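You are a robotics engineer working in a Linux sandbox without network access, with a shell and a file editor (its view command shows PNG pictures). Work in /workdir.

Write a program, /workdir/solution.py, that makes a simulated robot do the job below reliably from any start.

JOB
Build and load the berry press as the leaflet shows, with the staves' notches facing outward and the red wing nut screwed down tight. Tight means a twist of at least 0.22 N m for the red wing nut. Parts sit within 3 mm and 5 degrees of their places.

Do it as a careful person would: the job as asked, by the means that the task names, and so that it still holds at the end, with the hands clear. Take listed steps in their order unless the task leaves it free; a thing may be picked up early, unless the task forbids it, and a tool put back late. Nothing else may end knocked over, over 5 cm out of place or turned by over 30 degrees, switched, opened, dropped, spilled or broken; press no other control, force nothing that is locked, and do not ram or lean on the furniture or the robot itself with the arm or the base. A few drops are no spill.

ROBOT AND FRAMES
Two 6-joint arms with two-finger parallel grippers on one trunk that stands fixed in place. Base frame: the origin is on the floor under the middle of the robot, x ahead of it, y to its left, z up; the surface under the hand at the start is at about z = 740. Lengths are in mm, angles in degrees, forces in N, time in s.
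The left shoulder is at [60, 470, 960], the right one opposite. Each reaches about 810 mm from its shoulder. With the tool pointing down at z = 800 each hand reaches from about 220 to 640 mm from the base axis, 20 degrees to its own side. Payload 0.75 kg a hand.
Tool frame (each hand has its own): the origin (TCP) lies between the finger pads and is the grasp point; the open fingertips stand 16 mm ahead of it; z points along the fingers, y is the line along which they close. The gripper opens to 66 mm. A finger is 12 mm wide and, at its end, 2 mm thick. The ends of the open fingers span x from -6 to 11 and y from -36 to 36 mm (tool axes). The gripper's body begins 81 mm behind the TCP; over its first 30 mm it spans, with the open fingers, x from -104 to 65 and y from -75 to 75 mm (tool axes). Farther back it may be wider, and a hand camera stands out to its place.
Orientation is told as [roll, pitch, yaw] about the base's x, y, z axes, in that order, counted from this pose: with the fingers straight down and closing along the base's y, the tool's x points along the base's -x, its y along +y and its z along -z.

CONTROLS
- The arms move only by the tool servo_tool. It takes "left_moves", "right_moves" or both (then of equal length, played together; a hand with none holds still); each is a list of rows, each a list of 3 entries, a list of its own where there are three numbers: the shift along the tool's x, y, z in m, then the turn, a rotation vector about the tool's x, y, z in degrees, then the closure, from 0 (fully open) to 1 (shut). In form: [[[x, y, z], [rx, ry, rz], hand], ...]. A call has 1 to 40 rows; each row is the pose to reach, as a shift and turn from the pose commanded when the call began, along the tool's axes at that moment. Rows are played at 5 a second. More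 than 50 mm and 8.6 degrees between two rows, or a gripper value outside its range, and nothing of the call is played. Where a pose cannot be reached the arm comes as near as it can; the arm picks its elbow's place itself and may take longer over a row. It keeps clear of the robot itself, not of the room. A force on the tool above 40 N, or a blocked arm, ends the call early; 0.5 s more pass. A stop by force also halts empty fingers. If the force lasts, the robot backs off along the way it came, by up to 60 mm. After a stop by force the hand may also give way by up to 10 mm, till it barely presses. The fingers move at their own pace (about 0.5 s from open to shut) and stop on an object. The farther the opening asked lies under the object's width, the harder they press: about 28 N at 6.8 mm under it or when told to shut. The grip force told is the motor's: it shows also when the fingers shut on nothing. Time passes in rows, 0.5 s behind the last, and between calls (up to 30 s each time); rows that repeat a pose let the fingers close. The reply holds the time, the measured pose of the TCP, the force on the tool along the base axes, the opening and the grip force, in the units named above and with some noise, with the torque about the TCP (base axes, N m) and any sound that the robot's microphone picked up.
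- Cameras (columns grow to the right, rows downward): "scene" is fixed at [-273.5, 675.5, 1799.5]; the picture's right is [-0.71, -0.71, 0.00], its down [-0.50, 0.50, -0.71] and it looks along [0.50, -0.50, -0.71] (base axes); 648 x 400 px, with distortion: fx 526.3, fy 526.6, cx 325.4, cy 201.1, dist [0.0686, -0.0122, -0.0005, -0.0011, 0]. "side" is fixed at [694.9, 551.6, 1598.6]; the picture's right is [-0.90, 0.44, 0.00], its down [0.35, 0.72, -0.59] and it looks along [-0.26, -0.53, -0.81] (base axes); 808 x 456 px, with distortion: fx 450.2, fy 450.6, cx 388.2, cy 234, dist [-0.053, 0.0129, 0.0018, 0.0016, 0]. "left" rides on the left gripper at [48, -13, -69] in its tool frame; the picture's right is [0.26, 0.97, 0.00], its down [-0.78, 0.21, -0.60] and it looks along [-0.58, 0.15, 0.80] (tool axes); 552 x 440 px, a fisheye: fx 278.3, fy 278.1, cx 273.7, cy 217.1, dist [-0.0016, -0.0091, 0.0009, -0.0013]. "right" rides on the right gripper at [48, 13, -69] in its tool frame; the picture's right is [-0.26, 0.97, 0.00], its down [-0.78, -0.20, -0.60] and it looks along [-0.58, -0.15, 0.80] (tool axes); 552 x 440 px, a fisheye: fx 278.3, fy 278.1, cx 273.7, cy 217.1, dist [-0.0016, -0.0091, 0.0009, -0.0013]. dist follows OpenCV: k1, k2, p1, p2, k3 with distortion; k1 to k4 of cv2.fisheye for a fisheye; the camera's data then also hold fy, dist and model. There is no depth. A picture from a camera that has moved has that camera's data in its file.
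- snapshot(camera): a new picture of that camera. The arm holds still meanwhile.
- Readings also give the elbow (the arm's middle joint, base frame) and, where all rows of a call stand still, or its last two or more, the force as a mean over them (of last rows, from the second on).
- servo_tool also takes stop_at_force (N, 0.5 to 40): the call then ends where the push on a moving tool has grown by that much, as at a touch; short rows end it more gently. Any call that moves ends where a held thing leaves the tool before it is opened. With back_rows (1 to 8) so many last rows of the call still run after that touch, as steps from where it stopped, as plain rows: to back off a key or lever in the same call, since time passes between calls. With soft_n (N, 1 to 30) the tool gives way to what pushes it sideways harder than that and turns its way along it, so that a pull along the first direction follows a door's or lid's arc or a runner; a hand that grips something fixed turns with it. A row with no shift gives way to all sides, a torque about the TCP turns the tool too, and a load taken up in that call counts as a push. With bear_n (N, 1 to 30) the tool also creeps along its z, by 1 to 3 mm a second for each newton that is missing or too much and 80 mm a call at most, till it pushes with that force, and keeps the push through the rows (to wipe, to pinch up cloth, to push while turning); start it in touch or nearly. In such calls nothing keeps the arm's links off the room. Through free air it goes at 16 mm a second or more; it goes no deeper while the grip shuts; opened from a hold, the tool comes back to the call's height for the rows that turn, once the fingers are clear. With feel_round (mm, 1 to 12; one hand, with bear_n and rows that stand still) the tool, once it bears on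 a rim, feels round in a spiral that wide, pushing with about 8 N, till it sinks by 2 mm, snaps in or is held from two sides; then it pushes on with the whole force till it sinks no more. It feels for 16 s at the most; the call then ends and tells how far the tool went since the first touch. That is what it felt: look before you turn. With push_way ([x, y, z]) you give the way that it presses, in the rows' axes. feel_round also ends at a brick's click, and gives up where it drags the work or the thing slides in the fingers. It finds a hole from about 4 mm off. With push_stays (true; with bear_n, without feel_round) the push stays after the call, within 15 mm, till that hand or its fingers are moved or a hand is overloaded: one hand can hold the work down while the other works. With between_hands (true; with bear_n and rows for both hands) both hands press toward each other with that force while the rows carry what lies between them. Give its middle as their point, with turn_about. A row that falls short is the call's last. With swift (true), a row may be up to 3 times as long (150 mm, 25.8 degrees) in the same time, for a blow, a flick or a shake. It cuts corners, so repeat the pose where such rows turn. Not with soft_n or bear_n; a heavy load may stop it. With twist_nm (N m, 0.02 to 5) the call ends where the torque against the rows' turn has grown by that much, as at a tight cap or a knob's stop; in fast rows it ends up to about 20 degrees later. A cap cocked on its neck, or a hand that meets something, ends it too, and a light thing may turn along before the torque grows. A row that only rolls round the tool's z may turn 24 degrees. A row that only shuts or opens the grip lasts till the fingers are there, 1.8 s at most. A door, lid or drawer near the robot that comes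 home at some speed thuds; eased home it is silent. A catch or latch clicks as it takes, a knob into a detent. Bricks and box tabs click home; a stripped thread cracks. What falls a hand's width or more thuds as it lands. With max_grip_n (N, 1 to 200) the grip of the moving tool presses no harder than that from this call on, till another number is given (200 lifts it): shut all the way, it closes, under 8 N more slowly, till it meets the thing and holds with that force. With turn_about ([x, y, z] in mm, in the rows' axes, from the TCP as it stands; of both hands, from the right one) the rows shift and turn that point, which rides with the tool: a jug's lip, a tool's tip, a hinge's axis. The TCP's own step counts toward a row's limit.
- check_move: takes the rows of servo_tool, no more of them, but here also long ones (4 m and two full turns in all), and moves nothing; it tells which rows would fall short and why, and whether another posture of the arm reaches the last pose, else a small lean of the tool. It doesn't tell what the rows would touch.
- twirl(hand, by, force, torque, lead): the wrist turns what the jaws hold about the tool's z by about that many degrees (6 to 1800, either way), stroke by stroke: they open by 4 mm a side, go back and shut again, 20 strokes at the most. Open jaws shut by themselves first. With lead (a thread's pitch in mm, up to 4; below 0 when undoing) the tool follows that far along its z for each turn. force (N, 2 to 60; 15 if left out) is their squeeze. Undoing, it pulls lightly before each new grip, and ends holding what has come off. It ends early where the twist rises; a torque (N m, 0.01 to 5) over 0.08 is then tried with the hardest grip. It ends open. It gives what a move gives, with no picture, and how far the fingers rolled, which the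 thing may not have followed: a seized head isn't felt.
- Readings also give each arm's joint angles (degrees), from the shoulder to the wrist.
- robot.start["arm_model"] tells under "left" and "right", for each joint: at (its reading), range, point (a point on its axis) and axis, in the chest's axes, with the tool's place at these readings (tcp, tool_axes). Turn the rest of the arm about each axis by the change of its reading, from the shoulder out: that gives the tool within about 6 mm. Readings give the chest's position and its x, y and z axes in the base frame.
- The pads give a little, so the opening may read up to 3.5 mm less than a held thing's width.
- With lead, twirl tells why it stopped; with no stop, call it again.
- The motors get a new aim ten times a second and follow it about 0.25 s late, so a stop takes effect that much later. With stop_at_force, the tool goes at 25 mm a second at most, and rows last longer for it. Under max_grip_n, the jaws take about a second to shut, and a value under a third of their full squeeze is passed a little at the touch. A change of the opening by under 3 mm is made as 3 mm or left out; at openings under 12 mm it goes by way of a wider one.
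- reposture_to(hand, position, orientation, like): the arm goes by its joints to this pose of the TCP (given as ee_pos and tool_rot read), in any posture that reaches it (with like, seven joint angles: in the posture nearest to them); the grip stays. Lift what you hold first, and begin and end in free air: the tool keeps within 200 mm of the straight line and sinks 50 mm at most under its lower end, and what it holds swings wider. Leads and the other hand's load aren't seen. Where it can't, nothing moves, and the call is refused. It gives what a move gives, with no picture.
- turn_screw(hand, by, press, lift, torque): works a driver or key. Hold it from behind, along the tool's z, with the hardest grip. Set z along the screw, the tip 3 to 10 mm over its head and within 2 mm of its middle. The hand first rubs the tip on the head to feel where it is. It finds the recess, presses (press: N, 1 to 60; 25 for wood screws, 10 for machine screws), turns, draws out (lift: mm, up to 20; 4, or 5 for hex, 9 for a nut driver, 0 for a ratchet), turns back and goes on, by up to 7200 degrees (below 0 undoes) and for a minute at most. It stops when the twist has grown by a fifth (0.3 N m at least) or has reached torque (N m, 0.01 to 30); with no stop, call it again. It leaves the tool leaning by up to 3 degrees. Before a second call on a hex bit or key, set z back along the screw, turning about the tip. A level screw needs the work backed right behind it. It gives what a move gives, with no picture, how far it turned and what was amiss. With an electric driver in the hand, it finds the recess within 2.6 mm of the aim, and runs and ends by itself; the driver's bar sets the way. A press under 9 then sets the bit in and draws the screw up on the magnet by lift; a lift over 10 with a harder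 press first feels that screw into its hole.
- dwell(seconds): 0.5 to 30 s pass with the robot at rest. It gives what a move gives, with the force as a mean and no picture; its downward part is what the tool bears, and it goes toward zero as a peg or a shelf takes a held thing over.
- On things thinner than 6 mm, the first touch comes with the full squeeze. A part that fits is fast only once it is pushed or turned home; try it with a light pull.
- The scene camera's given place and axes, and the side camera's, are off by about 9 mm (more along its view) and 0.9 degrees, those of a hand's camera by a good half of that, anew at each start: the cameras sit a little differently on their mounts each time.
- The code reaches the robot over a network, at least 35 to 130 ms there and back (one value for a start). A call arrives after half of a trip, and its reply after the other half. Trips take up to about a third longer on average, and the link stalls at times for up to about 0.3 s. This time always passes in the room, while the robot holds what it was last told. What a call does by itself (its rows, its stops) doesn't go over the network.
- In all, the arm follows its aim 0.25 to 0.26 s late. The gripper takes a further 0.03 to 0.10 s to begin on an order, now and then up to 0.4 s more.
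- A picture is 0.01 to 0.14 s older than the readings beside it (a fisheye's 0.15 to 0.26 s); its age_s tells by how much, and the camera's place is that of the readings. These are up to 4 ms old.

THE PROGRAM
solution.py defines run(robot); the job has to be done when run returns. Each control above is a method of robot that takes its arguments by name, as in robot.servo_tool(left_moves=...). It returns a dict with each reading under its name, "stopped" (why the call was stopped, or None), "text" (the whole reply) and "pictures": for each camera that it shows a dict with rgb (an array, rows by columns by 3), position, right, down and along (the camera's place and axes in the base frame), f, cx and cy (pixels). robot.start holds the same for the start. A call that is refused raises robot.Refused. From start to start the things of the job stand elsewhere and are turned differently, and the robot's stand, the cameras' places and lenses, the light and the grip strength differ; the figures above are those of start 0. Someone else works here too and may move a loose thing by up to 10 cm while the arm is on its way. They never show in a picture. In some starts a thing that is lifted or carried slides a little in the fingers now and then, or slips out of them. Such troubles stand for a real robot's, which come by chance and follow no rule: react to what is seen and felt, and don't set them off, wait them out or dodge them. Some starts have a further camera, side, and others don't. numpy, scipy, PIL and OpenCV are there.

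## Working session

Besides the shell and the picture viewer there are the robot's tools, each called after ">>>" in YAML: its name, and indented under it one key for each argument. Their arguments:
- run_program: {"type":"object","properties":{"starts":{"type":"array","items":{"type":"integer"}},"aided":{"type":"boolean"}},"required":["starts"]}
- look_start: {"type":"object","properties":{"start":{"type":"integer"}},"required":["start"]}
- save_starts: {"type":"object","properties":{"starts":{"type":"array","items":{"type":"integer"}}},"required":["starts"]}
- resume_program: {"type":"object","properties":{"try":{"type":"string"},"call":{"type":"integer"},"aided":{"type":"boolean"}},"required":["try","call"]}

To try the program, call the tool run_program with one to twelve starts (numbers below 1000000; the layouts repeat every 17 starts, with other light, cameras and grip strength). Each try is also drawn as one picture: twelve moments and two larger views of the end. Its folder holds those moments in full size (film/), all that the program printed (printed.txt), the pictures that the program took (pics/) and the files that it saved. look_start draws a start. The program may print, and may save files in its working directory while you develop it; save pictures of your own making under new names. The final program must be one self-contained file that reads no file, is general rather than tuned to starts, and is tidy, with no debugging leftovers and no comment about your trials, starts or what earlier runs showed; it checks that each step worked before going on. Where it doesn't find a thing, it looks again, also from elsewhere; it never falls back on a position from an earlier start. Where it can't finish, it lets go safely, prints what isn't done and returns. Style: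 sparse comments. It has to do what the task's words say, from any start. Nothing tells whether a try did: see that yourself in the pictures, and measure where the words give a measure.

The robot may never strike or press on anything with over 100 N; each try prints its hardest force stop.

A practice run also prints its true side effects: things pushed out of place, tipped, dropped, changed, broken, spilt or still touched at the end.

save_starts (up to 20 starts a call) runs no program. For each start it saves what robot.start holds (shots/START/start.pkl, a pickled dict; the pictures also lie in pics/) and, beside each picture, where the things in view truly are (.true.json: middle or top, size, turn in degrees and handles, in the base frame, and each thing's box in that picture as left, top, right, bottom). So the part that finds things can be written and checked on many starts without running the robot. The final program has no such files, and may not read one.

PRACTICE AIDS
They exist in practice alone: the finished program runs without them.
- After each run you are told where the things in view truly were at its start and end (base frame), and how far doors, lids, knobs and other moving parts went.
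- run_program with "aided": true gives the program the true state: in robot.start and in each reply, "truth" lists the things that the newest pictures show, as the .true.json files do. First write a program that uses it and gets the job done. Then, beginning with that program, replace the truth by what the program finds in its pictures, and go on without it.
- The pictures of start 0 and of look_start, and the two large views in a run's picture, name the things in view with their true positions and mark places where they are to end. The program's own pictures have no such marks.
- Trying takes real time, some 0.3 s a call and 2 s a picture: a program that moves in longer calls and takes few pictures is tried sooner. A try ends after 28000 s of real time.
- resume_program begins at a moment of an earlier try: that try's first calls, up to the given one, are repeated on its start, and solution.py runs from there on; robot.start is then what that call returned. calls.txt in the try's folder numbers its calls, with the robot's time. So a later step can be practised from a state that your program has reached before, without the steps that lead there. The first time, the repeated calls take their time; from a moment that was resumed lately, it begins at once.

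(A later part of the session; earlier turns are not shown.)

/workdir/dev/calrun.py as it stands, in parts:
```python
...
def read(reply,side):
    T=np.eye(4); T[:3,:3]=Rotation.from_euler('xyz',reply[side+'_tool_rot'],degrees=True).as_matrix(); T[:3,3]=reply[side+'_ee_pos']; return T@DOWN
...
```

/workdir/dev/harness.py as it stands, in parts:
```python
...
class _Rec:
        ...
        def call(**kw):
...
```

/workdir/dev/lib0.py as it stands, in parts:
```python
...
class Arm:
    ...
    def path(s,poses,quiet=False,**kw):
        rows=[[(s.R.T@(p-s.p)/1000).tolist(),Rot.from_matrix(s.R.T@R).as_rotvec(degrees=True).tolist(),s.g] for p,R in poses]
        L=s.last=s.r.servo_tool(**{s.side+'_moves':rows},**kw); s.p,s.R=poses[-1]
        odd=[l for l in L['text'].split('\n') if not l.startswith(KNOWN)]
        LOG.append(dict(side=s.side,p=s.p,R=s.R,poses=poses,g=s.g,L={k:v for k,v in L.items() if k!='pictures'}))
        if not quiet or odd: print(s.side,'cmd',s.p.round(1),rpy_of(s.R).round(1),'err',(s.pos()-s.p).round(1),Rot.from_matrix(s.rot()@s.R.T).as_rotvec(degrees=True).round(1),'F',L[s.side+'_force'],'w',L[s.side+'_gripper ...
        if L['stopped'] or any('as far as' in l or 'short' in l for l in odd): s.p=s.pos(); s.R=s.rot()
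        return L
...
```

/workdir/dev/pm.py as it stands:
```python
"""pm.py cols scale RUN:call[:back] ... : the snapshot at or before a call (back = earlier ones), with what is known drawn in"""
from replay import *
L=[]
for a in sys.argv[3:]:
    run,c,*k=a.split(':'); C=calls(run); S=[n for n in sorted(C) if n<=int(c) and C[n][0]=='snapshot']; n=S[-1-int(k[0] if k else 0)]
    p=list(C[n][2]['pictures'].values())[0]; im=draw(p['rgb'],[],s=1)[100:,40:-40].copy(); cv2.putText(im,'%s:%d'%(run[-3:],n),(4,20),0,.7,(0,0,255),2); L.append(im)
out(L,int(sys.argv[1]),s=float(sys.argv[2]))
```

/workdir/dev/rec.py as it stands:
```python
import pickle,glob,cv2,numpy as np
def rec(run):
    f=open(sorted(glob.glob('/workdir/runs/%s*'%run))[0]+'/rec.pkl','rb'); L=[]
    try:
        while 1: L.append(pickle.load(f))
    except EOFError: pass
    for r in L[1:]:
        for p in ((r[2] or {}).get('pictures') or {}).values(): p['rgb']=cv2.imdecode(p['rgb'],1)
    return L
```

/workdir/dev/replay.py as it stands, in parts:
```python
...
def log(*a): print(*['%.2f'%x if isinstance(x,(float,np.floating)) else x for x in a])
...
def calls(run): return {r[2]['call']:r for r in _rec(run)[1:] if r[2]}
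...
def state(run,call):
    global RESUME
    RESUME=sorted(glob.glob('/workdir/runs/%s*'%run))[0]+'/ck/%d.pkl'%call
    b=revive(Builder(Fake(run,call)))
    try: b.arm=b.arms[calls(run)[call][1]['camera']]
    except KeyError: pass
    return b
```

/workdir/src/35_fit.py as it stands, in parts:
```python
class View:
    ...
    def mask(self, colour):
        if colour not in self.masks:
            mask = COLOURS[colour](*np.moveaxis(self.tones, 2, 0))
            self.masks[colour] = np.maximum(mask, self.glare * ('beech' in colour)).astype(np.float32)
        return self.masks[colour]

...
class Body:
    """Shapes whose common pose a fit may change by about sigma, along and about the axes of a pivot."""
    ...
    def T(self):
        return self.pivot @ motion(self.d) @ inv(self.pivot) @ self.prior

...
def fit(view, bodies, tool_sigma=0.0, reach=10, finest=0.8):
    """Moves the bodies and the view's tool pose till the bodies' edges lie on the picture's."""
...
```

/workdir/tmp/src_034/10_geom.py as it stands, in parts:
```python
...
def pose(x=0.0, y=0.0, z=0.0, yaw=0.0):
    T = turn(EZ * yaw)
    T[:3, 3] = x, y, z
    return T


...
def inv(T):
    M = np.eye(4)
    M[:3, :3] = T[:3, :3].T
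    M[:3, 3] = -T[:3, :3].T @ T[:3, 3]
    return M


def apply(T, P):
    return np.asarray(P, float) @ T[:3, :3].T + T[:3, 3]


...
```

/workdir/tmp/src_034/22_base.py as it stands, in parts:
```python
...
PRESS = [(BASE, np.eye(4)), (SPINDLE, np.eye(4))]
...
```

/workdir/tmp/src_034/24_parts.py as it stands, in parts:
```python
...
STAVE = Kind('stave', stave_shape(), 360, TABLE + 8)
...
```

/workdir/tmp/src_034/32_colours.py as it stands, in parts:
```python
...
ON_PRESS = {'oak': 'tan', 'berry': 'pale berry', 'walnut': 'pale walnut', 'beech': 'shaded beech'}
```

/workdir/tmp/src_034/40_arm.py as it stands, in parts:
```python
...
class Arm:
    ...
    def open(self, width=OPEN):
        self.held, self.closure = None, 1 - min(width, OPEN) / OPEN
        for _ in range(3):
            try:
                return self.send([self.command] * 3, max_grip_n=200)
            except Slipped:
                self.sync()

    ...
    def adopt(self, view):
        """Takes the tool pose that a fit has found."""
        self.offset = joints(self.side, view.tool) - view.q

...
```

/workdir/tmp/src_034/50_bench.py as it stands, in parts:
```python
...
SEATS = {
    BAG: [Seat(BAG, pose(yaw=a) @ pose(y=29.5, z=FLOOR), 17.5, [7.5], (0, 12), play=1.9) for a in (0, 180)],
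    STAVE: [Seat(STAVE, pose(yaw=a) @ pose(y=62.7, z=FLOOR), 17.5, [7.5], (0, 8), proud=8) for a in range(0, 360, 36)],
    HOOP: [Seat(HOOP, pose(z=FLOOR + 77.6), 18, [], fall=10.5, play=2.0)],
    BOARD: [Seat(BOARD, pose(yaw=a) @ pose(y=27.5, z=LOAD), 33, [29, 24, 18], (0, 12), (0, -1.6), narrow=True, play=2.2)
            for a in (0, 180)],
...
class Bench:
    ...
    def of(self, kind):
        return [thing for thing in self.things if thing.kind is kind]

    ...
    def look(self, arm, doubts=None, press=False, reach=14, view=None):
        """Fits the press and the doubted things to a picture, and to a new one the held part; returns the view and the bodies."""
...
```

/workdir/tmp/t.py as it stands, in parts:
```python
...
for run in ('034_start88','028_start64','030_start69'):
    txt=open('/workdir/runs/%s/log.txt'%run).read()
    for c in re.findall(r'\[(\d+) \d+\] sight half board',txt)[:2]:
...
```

View /workdir/tmp/a.png

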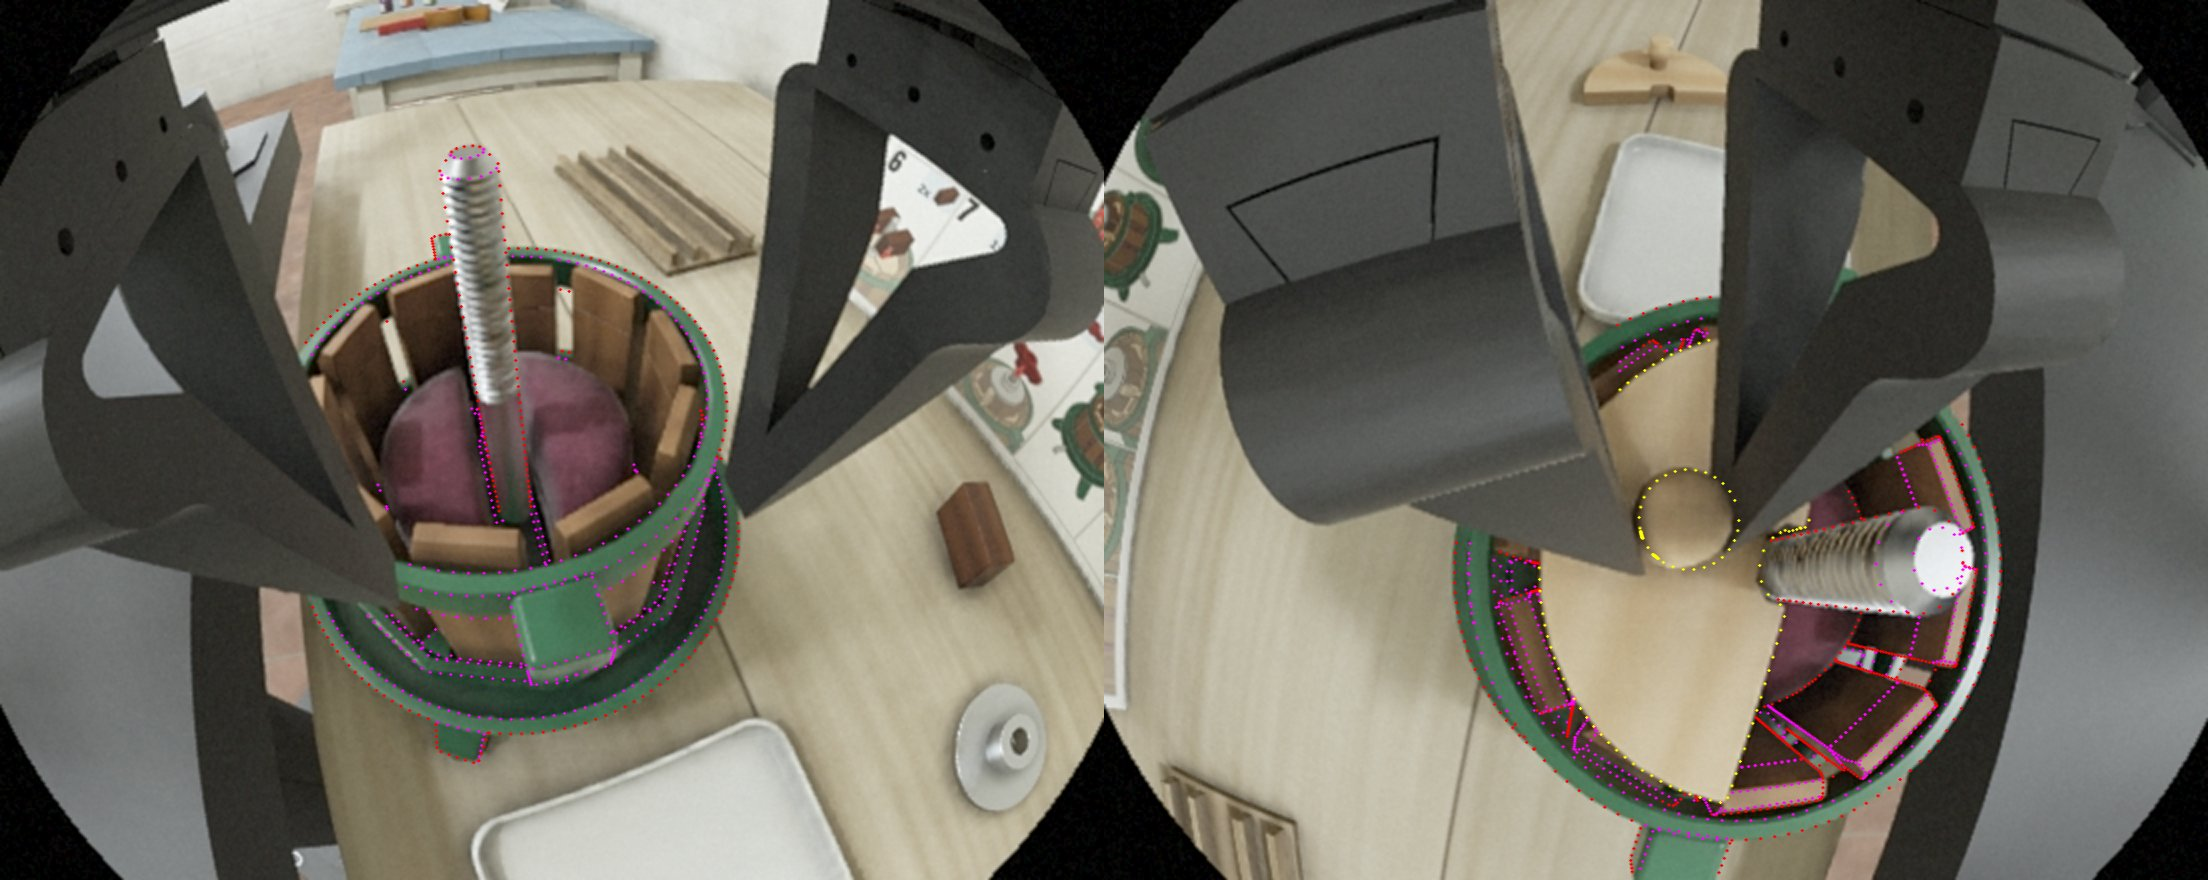

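```bash
cd /workdir/dev && cat > lean.py <<'E'
"""lean.py RUN call... : radial offset of each seated stave's top"""
from replay import *
run=sys.argv[1]
for c in map(int,sys.argv[2:]):
    b=state(run,c); arm=b.arm
    st=sorted([t for t in b.of(STAVE) if t.seat],key=lambda t:SEATS[STAVE].index(t.seat))
    view,_=b.look(arm,{},True,16,arm.view())
    arm.adopt(view)
    view=arm.view()
    view.masks.update({colour: view.mask(shade) for colour, shade in ON_PRESS.items()})
    bodies={'press':Body(PRESS,b.base,seen=True)}
    for t in b.things:
        if t is arm.held: bodies[t]=Body(t.kind.parts,arm.grip,held=True)
        elif t in st: bodies[t]=Body(t.kind.parts,t.T,(0.3,0.3,0.3,2,0.5,0.5),pivot=t.T@pose(z=8))
        elif t.seat: bodies[t]=Body(t.kind.parts,t.T,0,seen=0)
    fit(view,list(bodies.values()),(1,1,1,.2,.2,.2),10)
    o=[]
    for t in st:
        p=apply(inv(b.base@t.seat.at)@bodies[t].T,np.array([0,-7,95.]))
        o.append('%5.1f(%.1f)'%(p[1]+7,bodies[t].score))
    print(c,*o)
E
python3 lean.py 034_start82 365 374 378 384 387 406 408 418 423 2>&1 | grep -v "^grip\|^aim"
```

```text
365   0.4(0.7)  -0.3(0.7)  -0.4(0.7)   0.3(0.7)   0.2(0.6)  -0.3(0.4)   0.3(0.5)   1.2(0.7)  -0.1(0.7)  -0.4(0.8)
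374   0.5(0.7)  -1.2(0.2)  -0.4(0.5)  -0.1(0.6)  -0.1(0.6)  -0.3(0.7)  -0.6(0.6)   0.6(0.8)  -0.3(0.5)  -0.3(0.6)
378  -0.4(0.7)  -0.0(0.1)  -0.2(0.6)   0.1(0.5)   0.1(0.6)  -0.9(0.6)  -0.4(0.7)   0.6(0.8)  -0.3(0.5)  -1.6(0.6)
384   0.0(0.0)  -0.6(0.6)  -4.7(0.7)   0.6(0.5)   0.6(0.6)  -0.1(0.7)  -0.6(0.7)  -0.6(0.8)  -0.3(0.5)  -0.1(0.6)
387   1.0(0.6)   0.1(0.7)  -3.7(0.6)   0.3(0.6)   0.1(0.7)  -0.5(0.7)  -0.3(0.6)  -0.2(0.7)   0.8(0.7)  -0.2(0.6)
406   0.7(0.6)   0.8(0.7)  -4.3(0.6)  -0.3(0.6)   0.2(0.7)  -0.2(0.7)  -0.3(0.6)   0.2(0.7)   0.7(0.7)  -0.2(0.5)
408   0.9(0.7)   0.6(0.7)  -4.4(0.6)  -0.3(0.5)   0.2(0.7)  -0.3(0.7)  -0.1(0.5)   0.1(0.7)   0.6(0.7)  -0.3(0.6)
418   0.0(0.0)   0.0(0.0)   0.1(0.3)  -0.1(0.6)   0.5(0.7)  -0.2(0.6)   0.2(0.6)   1.4(0.7)   0.0(0.0)   0.0(0.0)
423   0.6(0.8)  -0.7(0.7)  -3.9(0.4)  -0.4(0.6)  -0.3(0.6)  -1.1(0.7)  -0.8(0.7)   0.0(0.0)  -0.2(0.4)  -0.8(0.7)
```

```bash
cd /workdir && ./lg 034_start82 | awk -F'[][ ]' '$2>=365 && $2<=408' | cut -c1-140; cd dev; python3 lean.py 034_start82 395 400 2>&1 | grep -v "^grip\|^aim"; python3 pm.py 3 1.2 034_start82:387 034_start82:395 034_start82:400
```

```text
[365 660] PLACED stave score 0.66 [0 0.4 -1 0.3 -0.6]
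[365 660] seated stave score 0.66 [0 0.4 -1 0.3 -0.6] 
[365 660] MARK stave real 1044
[365 660] plan hoop 0 cost 1.7 120 [53]
[365 660] move left 25 lean 0 [326 319.9 740] [314.5 40.3 867.6] True
[367 665] arrived [0.5 -0.5 2 -0.2 -0.5 0.2]
[368 665] sight hoop score 0.60 merit 0.21 [3.1 -1.1 0 0 0 -0.8] [-0.2 -1.5 3 -0.3 -0.2 0]
[369 667] settled [-1.1 0.3 0.6 0 -0.2 -0.2]
[370 669] settled [0.6 0.1 -0.2 -0.2 0 0.1]
[371 670] gripped 24.60 24.50 29.00 [-0.7 0 0 0.1 0.1 -0.2]
[373 679] arrived [-1 1.5 -2.5 0.7 0.4 -0.2]
[374 679] grip 0.65 0.63 [0.7 -0.2 -0.4 -0.3 -0.2 0.2]
[374 679] aim 0.60 [1.3 -0.1 1.3 0 -0.1 0]
[377 684] settled [-0.4 0.2 -0.4 0.1 0.4 -0.1]
[378 684] grip 0.64 0.63 [0.1 -0.1 -0.2 -0.2 0 0]
[378 684] aim 0.58 [0 -0.2 0.2 0 0 0]
[378 684] gate [-0.4 0.5 -0.6 0.3 0.5 -0.1]
[379 687] sunk to 8.50 [-0.7 1.8 -8.3 0.5 0.4 0] [0.1 -1.4 0.5]
[384 692] PLACED hoop score 0.62 [0 1.2 -3.4 1.6 -0.4]
[384 692] seated hoop score 0.60 [0.6 0.9 0 0 -0.1] AMISS 
[384 692] plan hoop 0 cost 7.7 120 [26]
[384 692] move right 61 lean 0 [315.4 39.6 867.6] [314.5 40.3 867.6] True
[385 696] arrived [-2.2 -0.6 5 0.2 -1.1 0]
[386 700] arrived [-1.3 1.9 -0.2 0 0 0.3]
[387 700] sight hoop score 0.50 merit 0.18 [-0.4 0 -0.5 0.3 0.2 0.3] [-0.7 3.5 0.2 0.3 0.7 0.3]
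[389 704] settled [0.8 0 0 -0.1 -0.6 -0.1]
[391 707] settled [0.3 -0.8 0.5 -0.4 -0.4 -0.1]
[392 708] gripped 21.60 21 29.00 [-0.4 0.6 -0.4 0.4 0.5 0.1]
[394 710] settled [-0.2 0 0.9 0 -1 0]
[395 710] grip 0.31 0.41 [1.4 -0.5 -2.9 -1.3 0.2 -0.9]
[395 710] aim 0.65 [-0.5 0 0.5 -0.2 0 0.2]
[395 710] gate [-1.5 -1.2 3.9 0.5 0.3 0.7]
[399 716] settled [-0.5 0.2 3.1 0 -0.3 0.3]
[400 716] grip 0.40 0.40 [0 0 -0.2 0 0.2 0]
[400 716] aim 0.64 [-0.2 0 0.3 0.1 0 -0.1]
[400 716] gate [-0.4 0.2 3.1 0.1 -0.4 0.3]
[401 717] sunk to 0.50 [-0.2 0.4 -1 0.1 -0.5 0.3] [-4.6 -7.3 -5.1]
[401 717] settled [-0.2 0.4 0 0.1 -0.5 0.3]
[406 723] PLACED hoop score 0.52 [0 -0.2 -2.4 0.5 -0.2]
[406 723] seated hoop score 0.49 [1.8 -1.2 0 0 0.8] AMISS 
[406 723] plan hoop 0 cost 7.7 120 [26]
[406 723] move right 61 lean 0 [313.2 38.5 867.6] [314.5 40.3 867.6] True
[407 725] arrived [4 3 1.5 0.7 0.2 -0.4]
[408 725] sight hoop score 0.52 merit 0.20 [-0.3 -0.1 -0.5 0 -0.4 -0.3] [-0.4 2.3 -0.3 0.1 0.5 0.2]
[408 725] fine after all hoop [1.5 -1.3 -0.5 0.4 0.5] 
[408 725] MARK hoop real 1202
[408 725] plan half board 0 cost 5.5 18 [97, 81]
[408 725] move right 14 lean 24 [280.7 -354.5 740] [341.9 38.8 852] True
395   0.0(0.0)   0.4(0.8)  -3.0(0.7)  -0.3(0.6)   0.0(0.0)  -0.0(0.0)  -0.4(0.4)   1.3(0.6)   1.2(0.6)   0.0(0.0)
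400   0.0(0.0)  -1.6(0.7)  -4.5(0.6)  -0.5(0.7)   0.0(0.0)  -0.0(0.0)  -0.6(0.4)   0.9(0.6)   1.2(0.6)   0.0(0.0)
```

View /workdir/tmp/a.png

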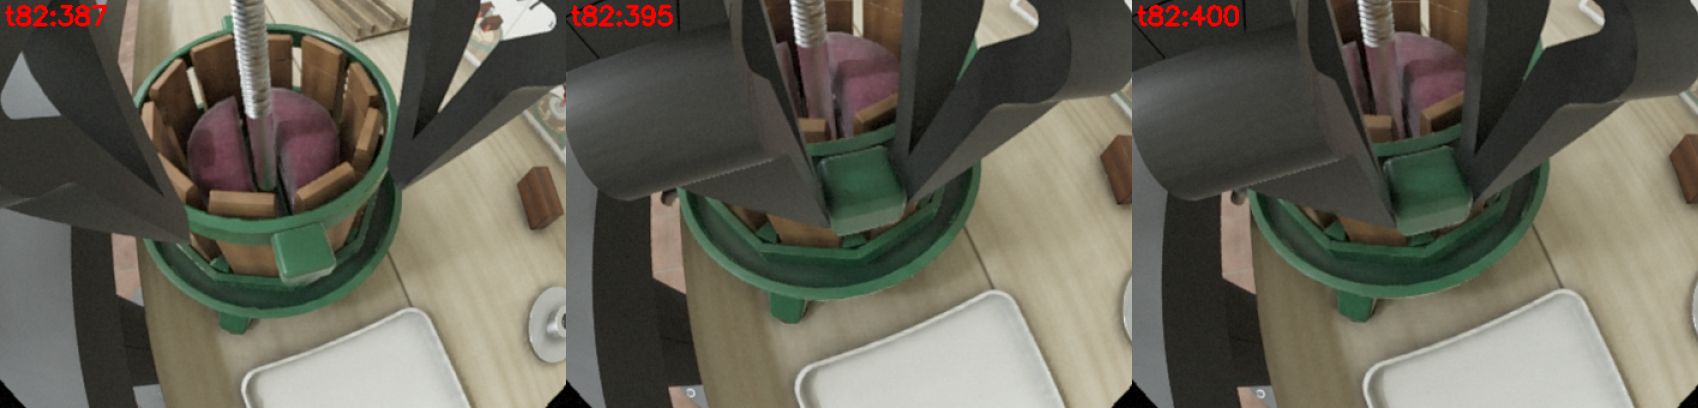

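```bash
cd /workdir/dev && cat > lean2.py <<'E'
from replay import *
import re,io,contextlib
def leans(run,c):
    b=state(run,c); arm=b.arm
    st=sorted([t for t in b.of(STAVE) if t.seat],key=lambda t:SEATS[STAVE].index(t.seat))
    with contextlib.redirect_stdout(io.StringIO()):
        view,_=b.look(arm,{},True,16,arm.view())
    arm.adopt(view)
    view=arm.view()
    view.masks.update({colour: view.mask(shade) for colour, shade in ON_PRESS.items()})
    bodies={'press':Body(PRESS,b.base,seen=True)}
    for t in b.things:
        if t is arm.held: bodies[t]=Body(t.kind.parts,arm.grip,held=True)
        elif t in st: bodies[t]=Body(t.kind.parts,t.T,(0.3,0.3,0.3,2,0.5,0.5),pivot=t.T@pose(z=8))
        elif t.seat: bodies[t]=Body(t.kind.parts,t.T,0,seen=0)
    fit(view,list(bodies.values()),(1,1,1,.2,.2,.2),10)
    o=[]
    for t in st:
        p=apply(inv(b.base@t.seat.at)@bodies[t].T,np.array([0,-7,95.]))
        o.append('%5.1f'%(p[1]+7) if bodies[t].score>0.3 else '    ?')
    return ''.join(o)
for d in sorted(glob.glob('/workdir/runs/%s_*'%sys.argv[1])):
    run=os.path.basename(d); L=open(d+'/log.txt').read().split('\n')
    print(run)
    for l in L:
        m=re.match(r'\[(\d+) \d+\] (PLACED hoop|sight hoop)',l)
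        if m and (m[2]=='PLACED hoop'):
            print('  ',m[1],leans(run,int(m[1])),last)
        m=re.match(r'\[(\d+) \d+\] gate (.*)',l)
        if m: last=re.sub(' +',' ',m[2])[:24]
        m=re.match(r'\[(\d+) \d+\] move (.*?) lean',l)
E
python3 lean2.py 034
```

```text
034_start80
   352     ? -0.8 -0.1 -3.3  0.0    ?  0.1 -0.0 -0.4    ? [-0.2 0.4 0.8 -0.1 0.4 0
   371   0.3  0.0  0.1  0.5 -0.1 -0.3 -0.3 -0.5 -0.5  0.3 [-0.1 0.8 4.1 -0.7 1.6 -
034_start81
   417  -0.1 -2.2 -2.6 -2.7 -1.6    ? -0.6 -0.6 -2.1 -0.1 [-0.4 0.4 1.7 -0.3 0.5 -
   438   0.6  0.4 -0.1  0.4 -0.2 -1.1 -0.8 -0.4  0.1  0.3 [-0.3 0.7 1.8 -0.2 -0.5 
034_start82
   384     ? -0.6 -4.7  0.6  0.6 -0.1 -0.6 -0.6 -0.3 -0.1 [-0.4 0.5 -0.6 0.3 0.5 -
   406   0.7  0.8 -4.3 -0.3  0.2 -0.2 -0.3  0.2  0.7 -0.2 [-0.4 0.2 3.1 0.1 -0.4 0
034_start83
   399     ? -0.2 -4.4 -2.3  0.9 -0.4  1.0 -0.2 -1.2    ? [ 0.7 -0.2 0.6 0.1 -0.1 
   419  -0.0 -0.0  0.9  0.8 -0.1 -0.4  0.2 -0.7 -0.4 -0.1 [ 0.5 0.8 3.6 -0.7 0.4 -
034_start84
   382     ?  0.4  0.2  0.4 -3.9    ? -1.9 -0.7 -0.7    ? [ 0.2 -0.6 -0.5 -0.1 -0.
   406   0.2 -0.0 -0.3  0.3 -0.3  0.3  0.3  0.3  0.6 -0.0 [ 0.7 0.6 2.4 1.4 -0.1 -
   427   0.2  0.4 -0.2  0.1 -0.2  0.4  0.5  0.3  0.6 -0.1 [ 0.1 -0.6 2.4 1. 0.4 -0
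034_start85
   363     ?  0.8 -3.1  1.9 -2.5 -0.8 -0.7 -0.7 -0.8  0.4 [-0.2 0.1 -1.8 0.4 0.4 0
   388   0.2  0.6  0.9  0.1 -0.2 -0.5 -0.0 -1.1 -1.2 -0.4 [ 0.6 0.4 3.1 -1.2 0.1 0
   410   0.4  0.8  1.2  0.5 -0.0 -0.4  0.2 -0.5 -0.3 -0.1 [-0.3 0.7 2.9 -1.8 0.5 0
034_start86
   558     ? -0.1 -0.1 -5.5 -0.6 -4.5  0.3 -0.1  0.3  0.2 [-0.5 -0.2 -0.5 0.1 0.4 
   582  -0.0 -0.1 -0.2  0.3 -0.8 -0.2 -0.4 -0.9 -1.1 -0.1 [ 0.5 0.4 2.4 -2. 0.4 0.
   726   0.2 -0.1  0.2  0.8 -0.5 -0.1 -0.6 -1.5  0.0 -1.7 [ 0.8 0.4 3.3 -2.2 0.3 0
   748   0.0 -0.0  0.1  1.2 -0.6 -0.2 -0.4 -0.5 -0.5 -0.8 [ 0.1 -0.6 3.2 -1.9 0.7 
034_start87
   397     ?  0.8  0.4 -1.7 -0.2 -0.1  0.3 -0.6 -0.0 -1.5 [-0.5 -0. -2.3 0.3 0.1 0
   420   0.5  0.8  0.6  0.2 -0.1  0.3  0.6 -0.6 -0.7  0.4 [ 0.4 0.4 2.7 -1.3 -0.1 
034_start88
   548     ? -0.3 -0.0 -3.1 -2.4 -1.3  0.1 -0.1 -0.6 -0.7 [-0.6 0.1 0.4 -0.3 0.2 -
   572  -0.1 -0.1  0.4  0.9  0.1  0.0 -0.0 -1.0 -1.4  0.4 [-0.3 0.2 3.2 -1.4 -0.4 
   593  -0.2 -0.2  0.2  0.5 -0.0 -0.5  0.2 -0.7 -0.3  0.7 [-0. 0.7 3.2 -1.5 -0.1 0
   614   0.1  0.0  0.6  0.9  0.2 -0.4  0.3 -0.1 -0.7  0.3 [ 0.5 0.1 3.1 -1.5 0.3 0
034_start89
   361     ?  0.2  0.8 -4.3    ?  0.0 -0.4 -0.3 -0.5  0.5 [-0.3 0.4 -1.7 0.4 0.8 0
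   378   0.8  0.3  0.2  0.5 -0.5 -0.4 -0.1 -0.6 -0.1  0.6 [ 0.6 0. 3.3 -0.6 1.2 -0
```

```bash
cd /workdir && ./lg 034_start85 | awk -F'[][ ]' '$2>=366 && $2<=410' | cut -c1-120; sed -n '/^39[2-9] /p;/^40[01] /p' runs/034_start82/calls.txt | cut -c1-200; cd dev; python3 - <<'E'
from replay import *
C=calls('034_start82')
for c in range(391,403):
    n,a,r=C[c][:3]
    rows=a.get('right_moves')
    print(c,n,rows and np.round(np.array(rows[-1][0])*1000,1),r['right_ee_pos'],r['right_force'],r['right_wrist_torque'])
E
```

```text
[366 657] settled [-0.3 -0.5 0 0 0 0.1]
[367 659] settled [0.5 0 -0.8 0 0 0.2]
[368 660] gripped 21.60 21 25.00 [-0.4 -0.2 0.6 -0.1 0 -0.1]
[370 663] settled [0.4 -0.1 1 0 0 0.2]
[371 663] grip 0.34 0.40 [0.7 -0.4 -1 0.6 0.5 0]
[371 663] aim 0.68 [-0.3 -0.4 -0.5 0.3 0 0.1]
[371 663] gate [0.8 0.9 3.7 -0.9 0.6 0.1]
[376 669] settled [-0.5 0.6 0.4 -0.2 0.5 -0.1]
[377 669] grip 0.33 0.39 [1 0.9 -1.7 -0.4 1.1 -0.5]
[377 669] aim 0.67 [0 -0.2 0.1 -0.1 0 0]
[377 669] gate [-0.6 1.5 3.4 -1.1 0 0.4]
[380 673] settled [0.5 0.5 0.5 0.1 -0.2 0]
[381 673] grip 0.37 0.42 [0.5 0.1 -0.7 0.4 1.4 -0.1]
[381 673] aim 0.66 [-0.1 0.2 -0.1 -0.1 0 0]
[381 673] gate [0.6 0.4 3.1 -1.2 0.1 0.1]
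[382 675] sunk to 0.50 [0.2 -0.5 -1.6 -1.5 0.1 0] [4.4 -4.4 -8.3]
[383 677] settled [0.3 -0.1 -0.4 0.1 0.1 -0.2]
[388 683] PLACED hoop score 0.52 [-0.4 0.1 -3.4 0.7 -0.2]
[388 683] seated hoop score 0.48 [-2.2 -0.8 0 0 -1] AMISS 
[388 683] plan hoop 0 cost 7.8 108 [25]
[388 683] move left 61 lean 0 [333.1 68.9 867.6] [334.1 66.8 867.6] True
[389 685] arrived [-1.4 3.3 8.2 -0.8 -0.4 0.2]
[390 685] sight hoop score 0.51 merit 0.23 [0.1 0.2 -0.6 -0.2 -0.1 1.6] [0.1 0.3 0.3 -0.3 0.1 0]
[392 688] settled [-0.2 0.2 0.2 -0.4 -0.2 0.1]
[393 691] settled [-0.4 1.1 0.7 -0.1 -0.1 0]
[394 692] gripped 21.60 21 25.40 [0.4 -1 -0.8 0.1 0.1 0]
[397 696] settled [0.4 -0.6 0 0.4 0.8 0]
[398 696] grip 0.34 0.37 [1.6 0.2 -2.8 0 0.4 -0.5]
[398 696] aim 0.68 [-0.1 -0.8 -0.3 0.2 0 0.2]
[398 696] gate [0.6 1.7 4 -0.2 0.8 0.4]
[401 700] settled [0 0.4 -0.2 0 0.2 0.1]
[402 700] grip 0.30 0.39 [0.7 0.3 -0.6 0.4 1.8 -0.1]
[402 700] aim 0.67 [0 0 0 -0.1 -0.1 0]
[402 700] gate [-0.3 0.7 2.9 -1.8 0.5 0.2]
[403 701] sunk to 0.50 [-0.3 0.2 -0.3 -2 0.5 0.1] [-0.1 0.4 -4.2]
[405 704] settled [0.5 0.5 1.4 -0.3 0.2 0]
[410 711] PLACED hoop score 0.51 [-0.4 -0.2 -3 0.5 -0.7]
[410 711] seated hoop score 0.47 [-1.7 -0.8 0 0 0.1] 
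[410 711] MARK hoop real 1198
[410 711] plan half board 0 cost 9.6 16 [88, 103]
[410 711] move right 99 lean 0 [461.2 -540.3 740] [267.5 -80 740] False
392 708.2 s servo_tool
393 709.2 s servo_tool
394 710.2 s servo_tool
395 710.4 s snapshot
396 712.1 s servo_tool
397 713.3 s servo_tool
398 714.5 s servo_tool
399 715.6 s servo_tool
400 715.7 s snapshot
401 717.2 s servo_tool
391 servo_tool [-3.6 -0.  -8.6] [303.5, -41.5, 889.2] [-1.3, -1.8, -1.9] [0.14, -0.16, 0.01]
392 servo_tool [0. 0. 0.] [303.4, -41.7, 889.3] [-3.3, -5.3, -0.3] [0.21, -0.19, -0.07]
393 servo_tool [ -2.6   0.5 -11.5] [303.0, -41.9, 891.3] [-1.3, -0.3, -6.6] [-0.04, -0.21, 0.0]
394 servo_tool [1.4 0.5 8.3] [303.1, -40.6, 891.8] [-4.0, -5.6, -4.4] [0.25, -0.4, -0.02]Traceback (most recent call last):
  File "<stdin>", line 6, in <module>
KeyError: 'right_ee_pos'
```

```bash
cd /workdir && for s in 80 81 82 83 84 85 86 87 88 89; do echo $s; ./lg 034_start$s 'seated hoop|fine after all hoop|move .* 867' | cut -c1-100; done; ls runs/034_start86; grep -n "def true_error" -A14 dev/harness.py
```

```text
80
[335 595] move left 25 lean 0 [346.7 298.2 740] [372.2 81.8 867.6] True
[352 623] seated hoop score 0.59 [-0.3 -0.7 0 0 0.1] AMISS 
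[352 623] move left 61 lean 0 [371.6 82.1 867.6] [372.2 81.8 867.6] True
[371 650] seated hoop score 0.54 [-1.1 0.3 0 0 -0.3] 
[490 839] move left 61 lean 0 [372.5 83 867.6] [372.2 81.8 867.6] True
[492 844] fine after all hoop [-0.9 0.4 -0.3 0.2 -0.8] 
81
[398 674] move left 25 lean 0 [343.5 382 740] [403 174.9 867.6] True
[417 707] seated hoop score 0.44 [1.4 -0.6 0 0 0.3] AMISS 
[417 707] move left 61 lean 0 [404.4 174.2 867.6] [403 174.9 867.6] True
[438 734] seated hoop score 0.48 [-1.3 1.3 0 0 1.4] 
[557 923] move left 61 lean 0 [401.8 176.3 867.6] [403 174.9 867.6] True
[559 927] fine after all hoop [-1.3 0.9 -0.4 0.2 1.4] 
82
[365 660] move left 25 lean 0 [326 319.9 740] [314.5 40.3 867.6] True
[384 692] seated hoop score 0.60 [0.6 0.9 0 0 -0.1] AMISS 
[384 692] move right 61 lean 0 [315.4 39.6 867.6] [314.5 40.3 867.6] True
[406 723] seated hoop score 0.49 [1.8 -1.2 0 0 0.8] AMISS 
[406 723] move right 61 lean 0 [313.2 38.5 867.6] [314.5 40.3 867.6] True
[408 725] fine after all hoop [1.5 -1.3 -0.5 0.4 0.5] 
[688 1120] move right 61 lean 0 [313.1 38.8 867.1] [314.5 40.3 867.6] True
[690 1125] fine after all hoop [-0.7 -1.4 -0.5 0.8 -0.5] 
83
[379 644] move left 25 lean 0 [347.6 430 740] [393 102.9 867.6] True
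[399 679] seated hoop score 0.57 [-0.8 -2 0 0 -0.1] AMISS 
[399 679] move left 61 lean 0 [391.2 103.9 867.6] [393 102.9 867.6] True
[419 705] seated hoop score 0.45 [0 -1.1 0 0 -1.2] 
[571 964] move left 61 lean 0 [392 103 867.6] [393 102.9 867.6] True
[573 969] fine after all hoop [0.2 -1.3 -0.2 0.2 0.2] 
84
[362 607] move left 25 lean 0 [250.1 244.1 740] [301.2 36.6 867.6] True
[382 638] seated hoop score 0.57 [0 1 0 0 -0.4] AMISS 
[382 638] move right 61 lean 0 [302.3 36.6 867.6] [301.2 36.6 867.6] True
[406 670] seated hoop score 0.45 [2.1 -1.6 0 0 0.6] AMISS 
[406 670] move right 61 lean 0 [299.6 34.5 867.6] [301.2 36.6 867.6] True
[427 695] seated hoop score 0.47 [1.6 -1 0 0 0.2] 
[520 817] move right 61 lean 0 [300.2 35 867.6] [301.2 36.6 867.6] True
[522 822] fine after all hoop [1.3 -0.5 -0.6 0.1 0.2] 
85
[346 619] move left 25 lean 0 [297.6 271.4 740] [334.1 66.8 867.6] True
[363 650] seated hoop score 0.58 [-0.3 0.7 0 0 -1.3] AMISS 
[363 650] move left 61 lean 0 [334.7 67.2 867.6] [334.1 66.8 867.6] True
[388 683] seated hoop score 0.48 [-2.2 -0.8 0 0 -1] AMISS 
[388 683] move left 61 lean 0 [333.1 68.9 867.6] [334.1 66.8 867.6] True
[410 711] seated hoop score 0.47 [-1.7 -0.8 0 0 0.1] 
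[506 866] move left 61 lean 0 [333.1 68.4 867.6] [334.1 66.8 867.6] True
[510 879] fine after all hoop [-1.5 -1 -0.3 0.3 0.3] 
86
[539 869] move left 25 lean 0 [421.5 342.1 740] [413.3 125.9 867.6] True
[558 898] seated hoop score 0.51 [1 0.7 0 0 1] AMISS 
[558 898] move left 61 lean 0 [413.9 124.8 867.6] [413.3 125.9 867.6] True
[582 928] seated hoop score 0.43 [-2.1 -0.4 0 0 -2.3] AMISS 
[582 928] move left 61 lean 0 [413.3 128 867.6] [413.3 125.9 867.6] True
[584 930] fine after all hoop [-2 -0.2 -0.2 0.1 -0.7] 
[700 1121] move left 61 lean 0 [413.5 127.8 867.4] [413.3 125.9 867.6] True
[726 1152] seated hoop score 0.42 [-2.9 -1.2 0 0 -2.3] AMISS 
[726 1152] move left 61 lean 0 [412.7 128.9 867.6] [413.3 125.9 867.6] True
[748 1177] seated hoop score 0.40 [-1.9 -0.6 0 0 -2.1] AMISS 
[748 1177] move left 61 lean 0 [413.1 127.8 867.6] [413.3 125.9 867.6] True
[750 1179] fine after all hoop [-1.8 -0.5 -0.2 0.1 -0.4] 
87
[374 600] move left 25 lean 0 [343.5 446.3 740] [457.5 177 867.6] True
[397 636] seated hoop score 0.51 [0.5 -0.6 0 0 0.1] AMISS 
[397 636] move left 61 lean 0 [456.9 176.4 867.6] [457.5 177 867.6] True
[420 665] seated hoop score 0.48 [-1.4 0.5 0 0 0.6] 
[535 838] move left 61 lean 0 [457.8 178.5 867.6] [457.5 177 867.6] True
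[537 843] fine after all hoop [-1.4 0.1 -0.3 0.4 0.6] 
88
[531 927] move left 25 lean 0 [375.7 238.1 740] [320.9 36.8 867.6] True
[548 953] seated hoop score 0.53 [-0.6 -0.7 0 0 0.4] AMISS 
[548 953] move left 61 lean 0 [320.2 37.4 867.6] [320.9 36.8 867.6] True
[572 982] seated hoop score 0.47 [-2.4 -0.6 0 0 0.3] AMISS 
[572 982] move left 61 lean 0 [320.2 39.1 867.6] [320.9 36.8 867.6] True
[593 1006] seated hoop score 0.46 [-2.1 -0.1 0 0 0.2] AMISS 
[593 1006] move left 61 lean 0 [320.8 38.9 867.6] [320.9 36.8 867.6] True
[614 1030] seated hoop score 0.46 [-2.1 -0.8 0 0 0.2] AMISS 
89
[343 584] move left 25 lean 0 [344.8 360.7 740] [425.7 163.9 867.6] True
[361 615] seated hoop score 0.54 [0.3 -1 0 0 0.2] AMISS 
[361 615] move left 61 lean 0 [424.8 163.5 867.6] [425.7 163.9 867.6] True
[378 638] seated hoop score 0.43 [-0.2 -0.1 0 0 -0.6] 
[504 828] move left 61 lean 0 [425.6 164.2 867.6] [425.7 163.9 867.6] True
[506 833] fine after all hoop [-0.1 -0.4 -0.3 0.4 -0.4] 
calls.txt
ck
film
film.png
log.txt
ov
pics
printed.txt
rec.pkl
solution.py
28:def true_error(b, t):
29-    tr = _S.get('truth') or []; tr = tr.get('things', tr) if isinstance(tr, dict) else tr
30-    base = [x for x in tr if x['name'] == 'press base']; p = apply(t.T, t.kind.middle)
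31-    c = [x for x in tr if x['name'].split()[-1] == t.kind.name.split()[-1] and norm(x['centre'] - p) < 14]
32-    if not c or not t.seat: return ''
33-    B = pose(*base[0]['centre'][:2], TABLE, yaw_of(b.base)) @ pose(y=8.4) if base else b.base
34-    S = B @ t.seat.at; d = apply(inv(S), c[0]['centre'])
35-    return 'TRUE%s %s yaw %.1f tilt %s base %s' % ('' if base else '?', d[:3] - [0, 0, t.kind.middle[2]], wrap(c[0]['yaw'] - yaw_of(S), 180), c[0]['tilt'], (B - b.base)[:2, 3])
36-def true_pose(kind, T):
37-    tr = _S.get('truth') or []; tr = tr.get('things', tr) if isinstance(tr, dict) else tr; p = apply(T, kind.middle)
38-    c = sorted([x for x in tr if x['name'].split()[-1] == kind.name.split()[-1]], key=lambda x: norm(x['centre'] - p))
39-    return 'TRUE %s tilt %s' % (p - c[0]['centre'], c[0]['tilt']) if c else ''
40-def mark(b, name):
41-    _os.makedirs('ck', exist_ok=True); log('MARK', name, 'real %.0f' % (_time.time() - _S['t0']))
42-    _keep(b)
```

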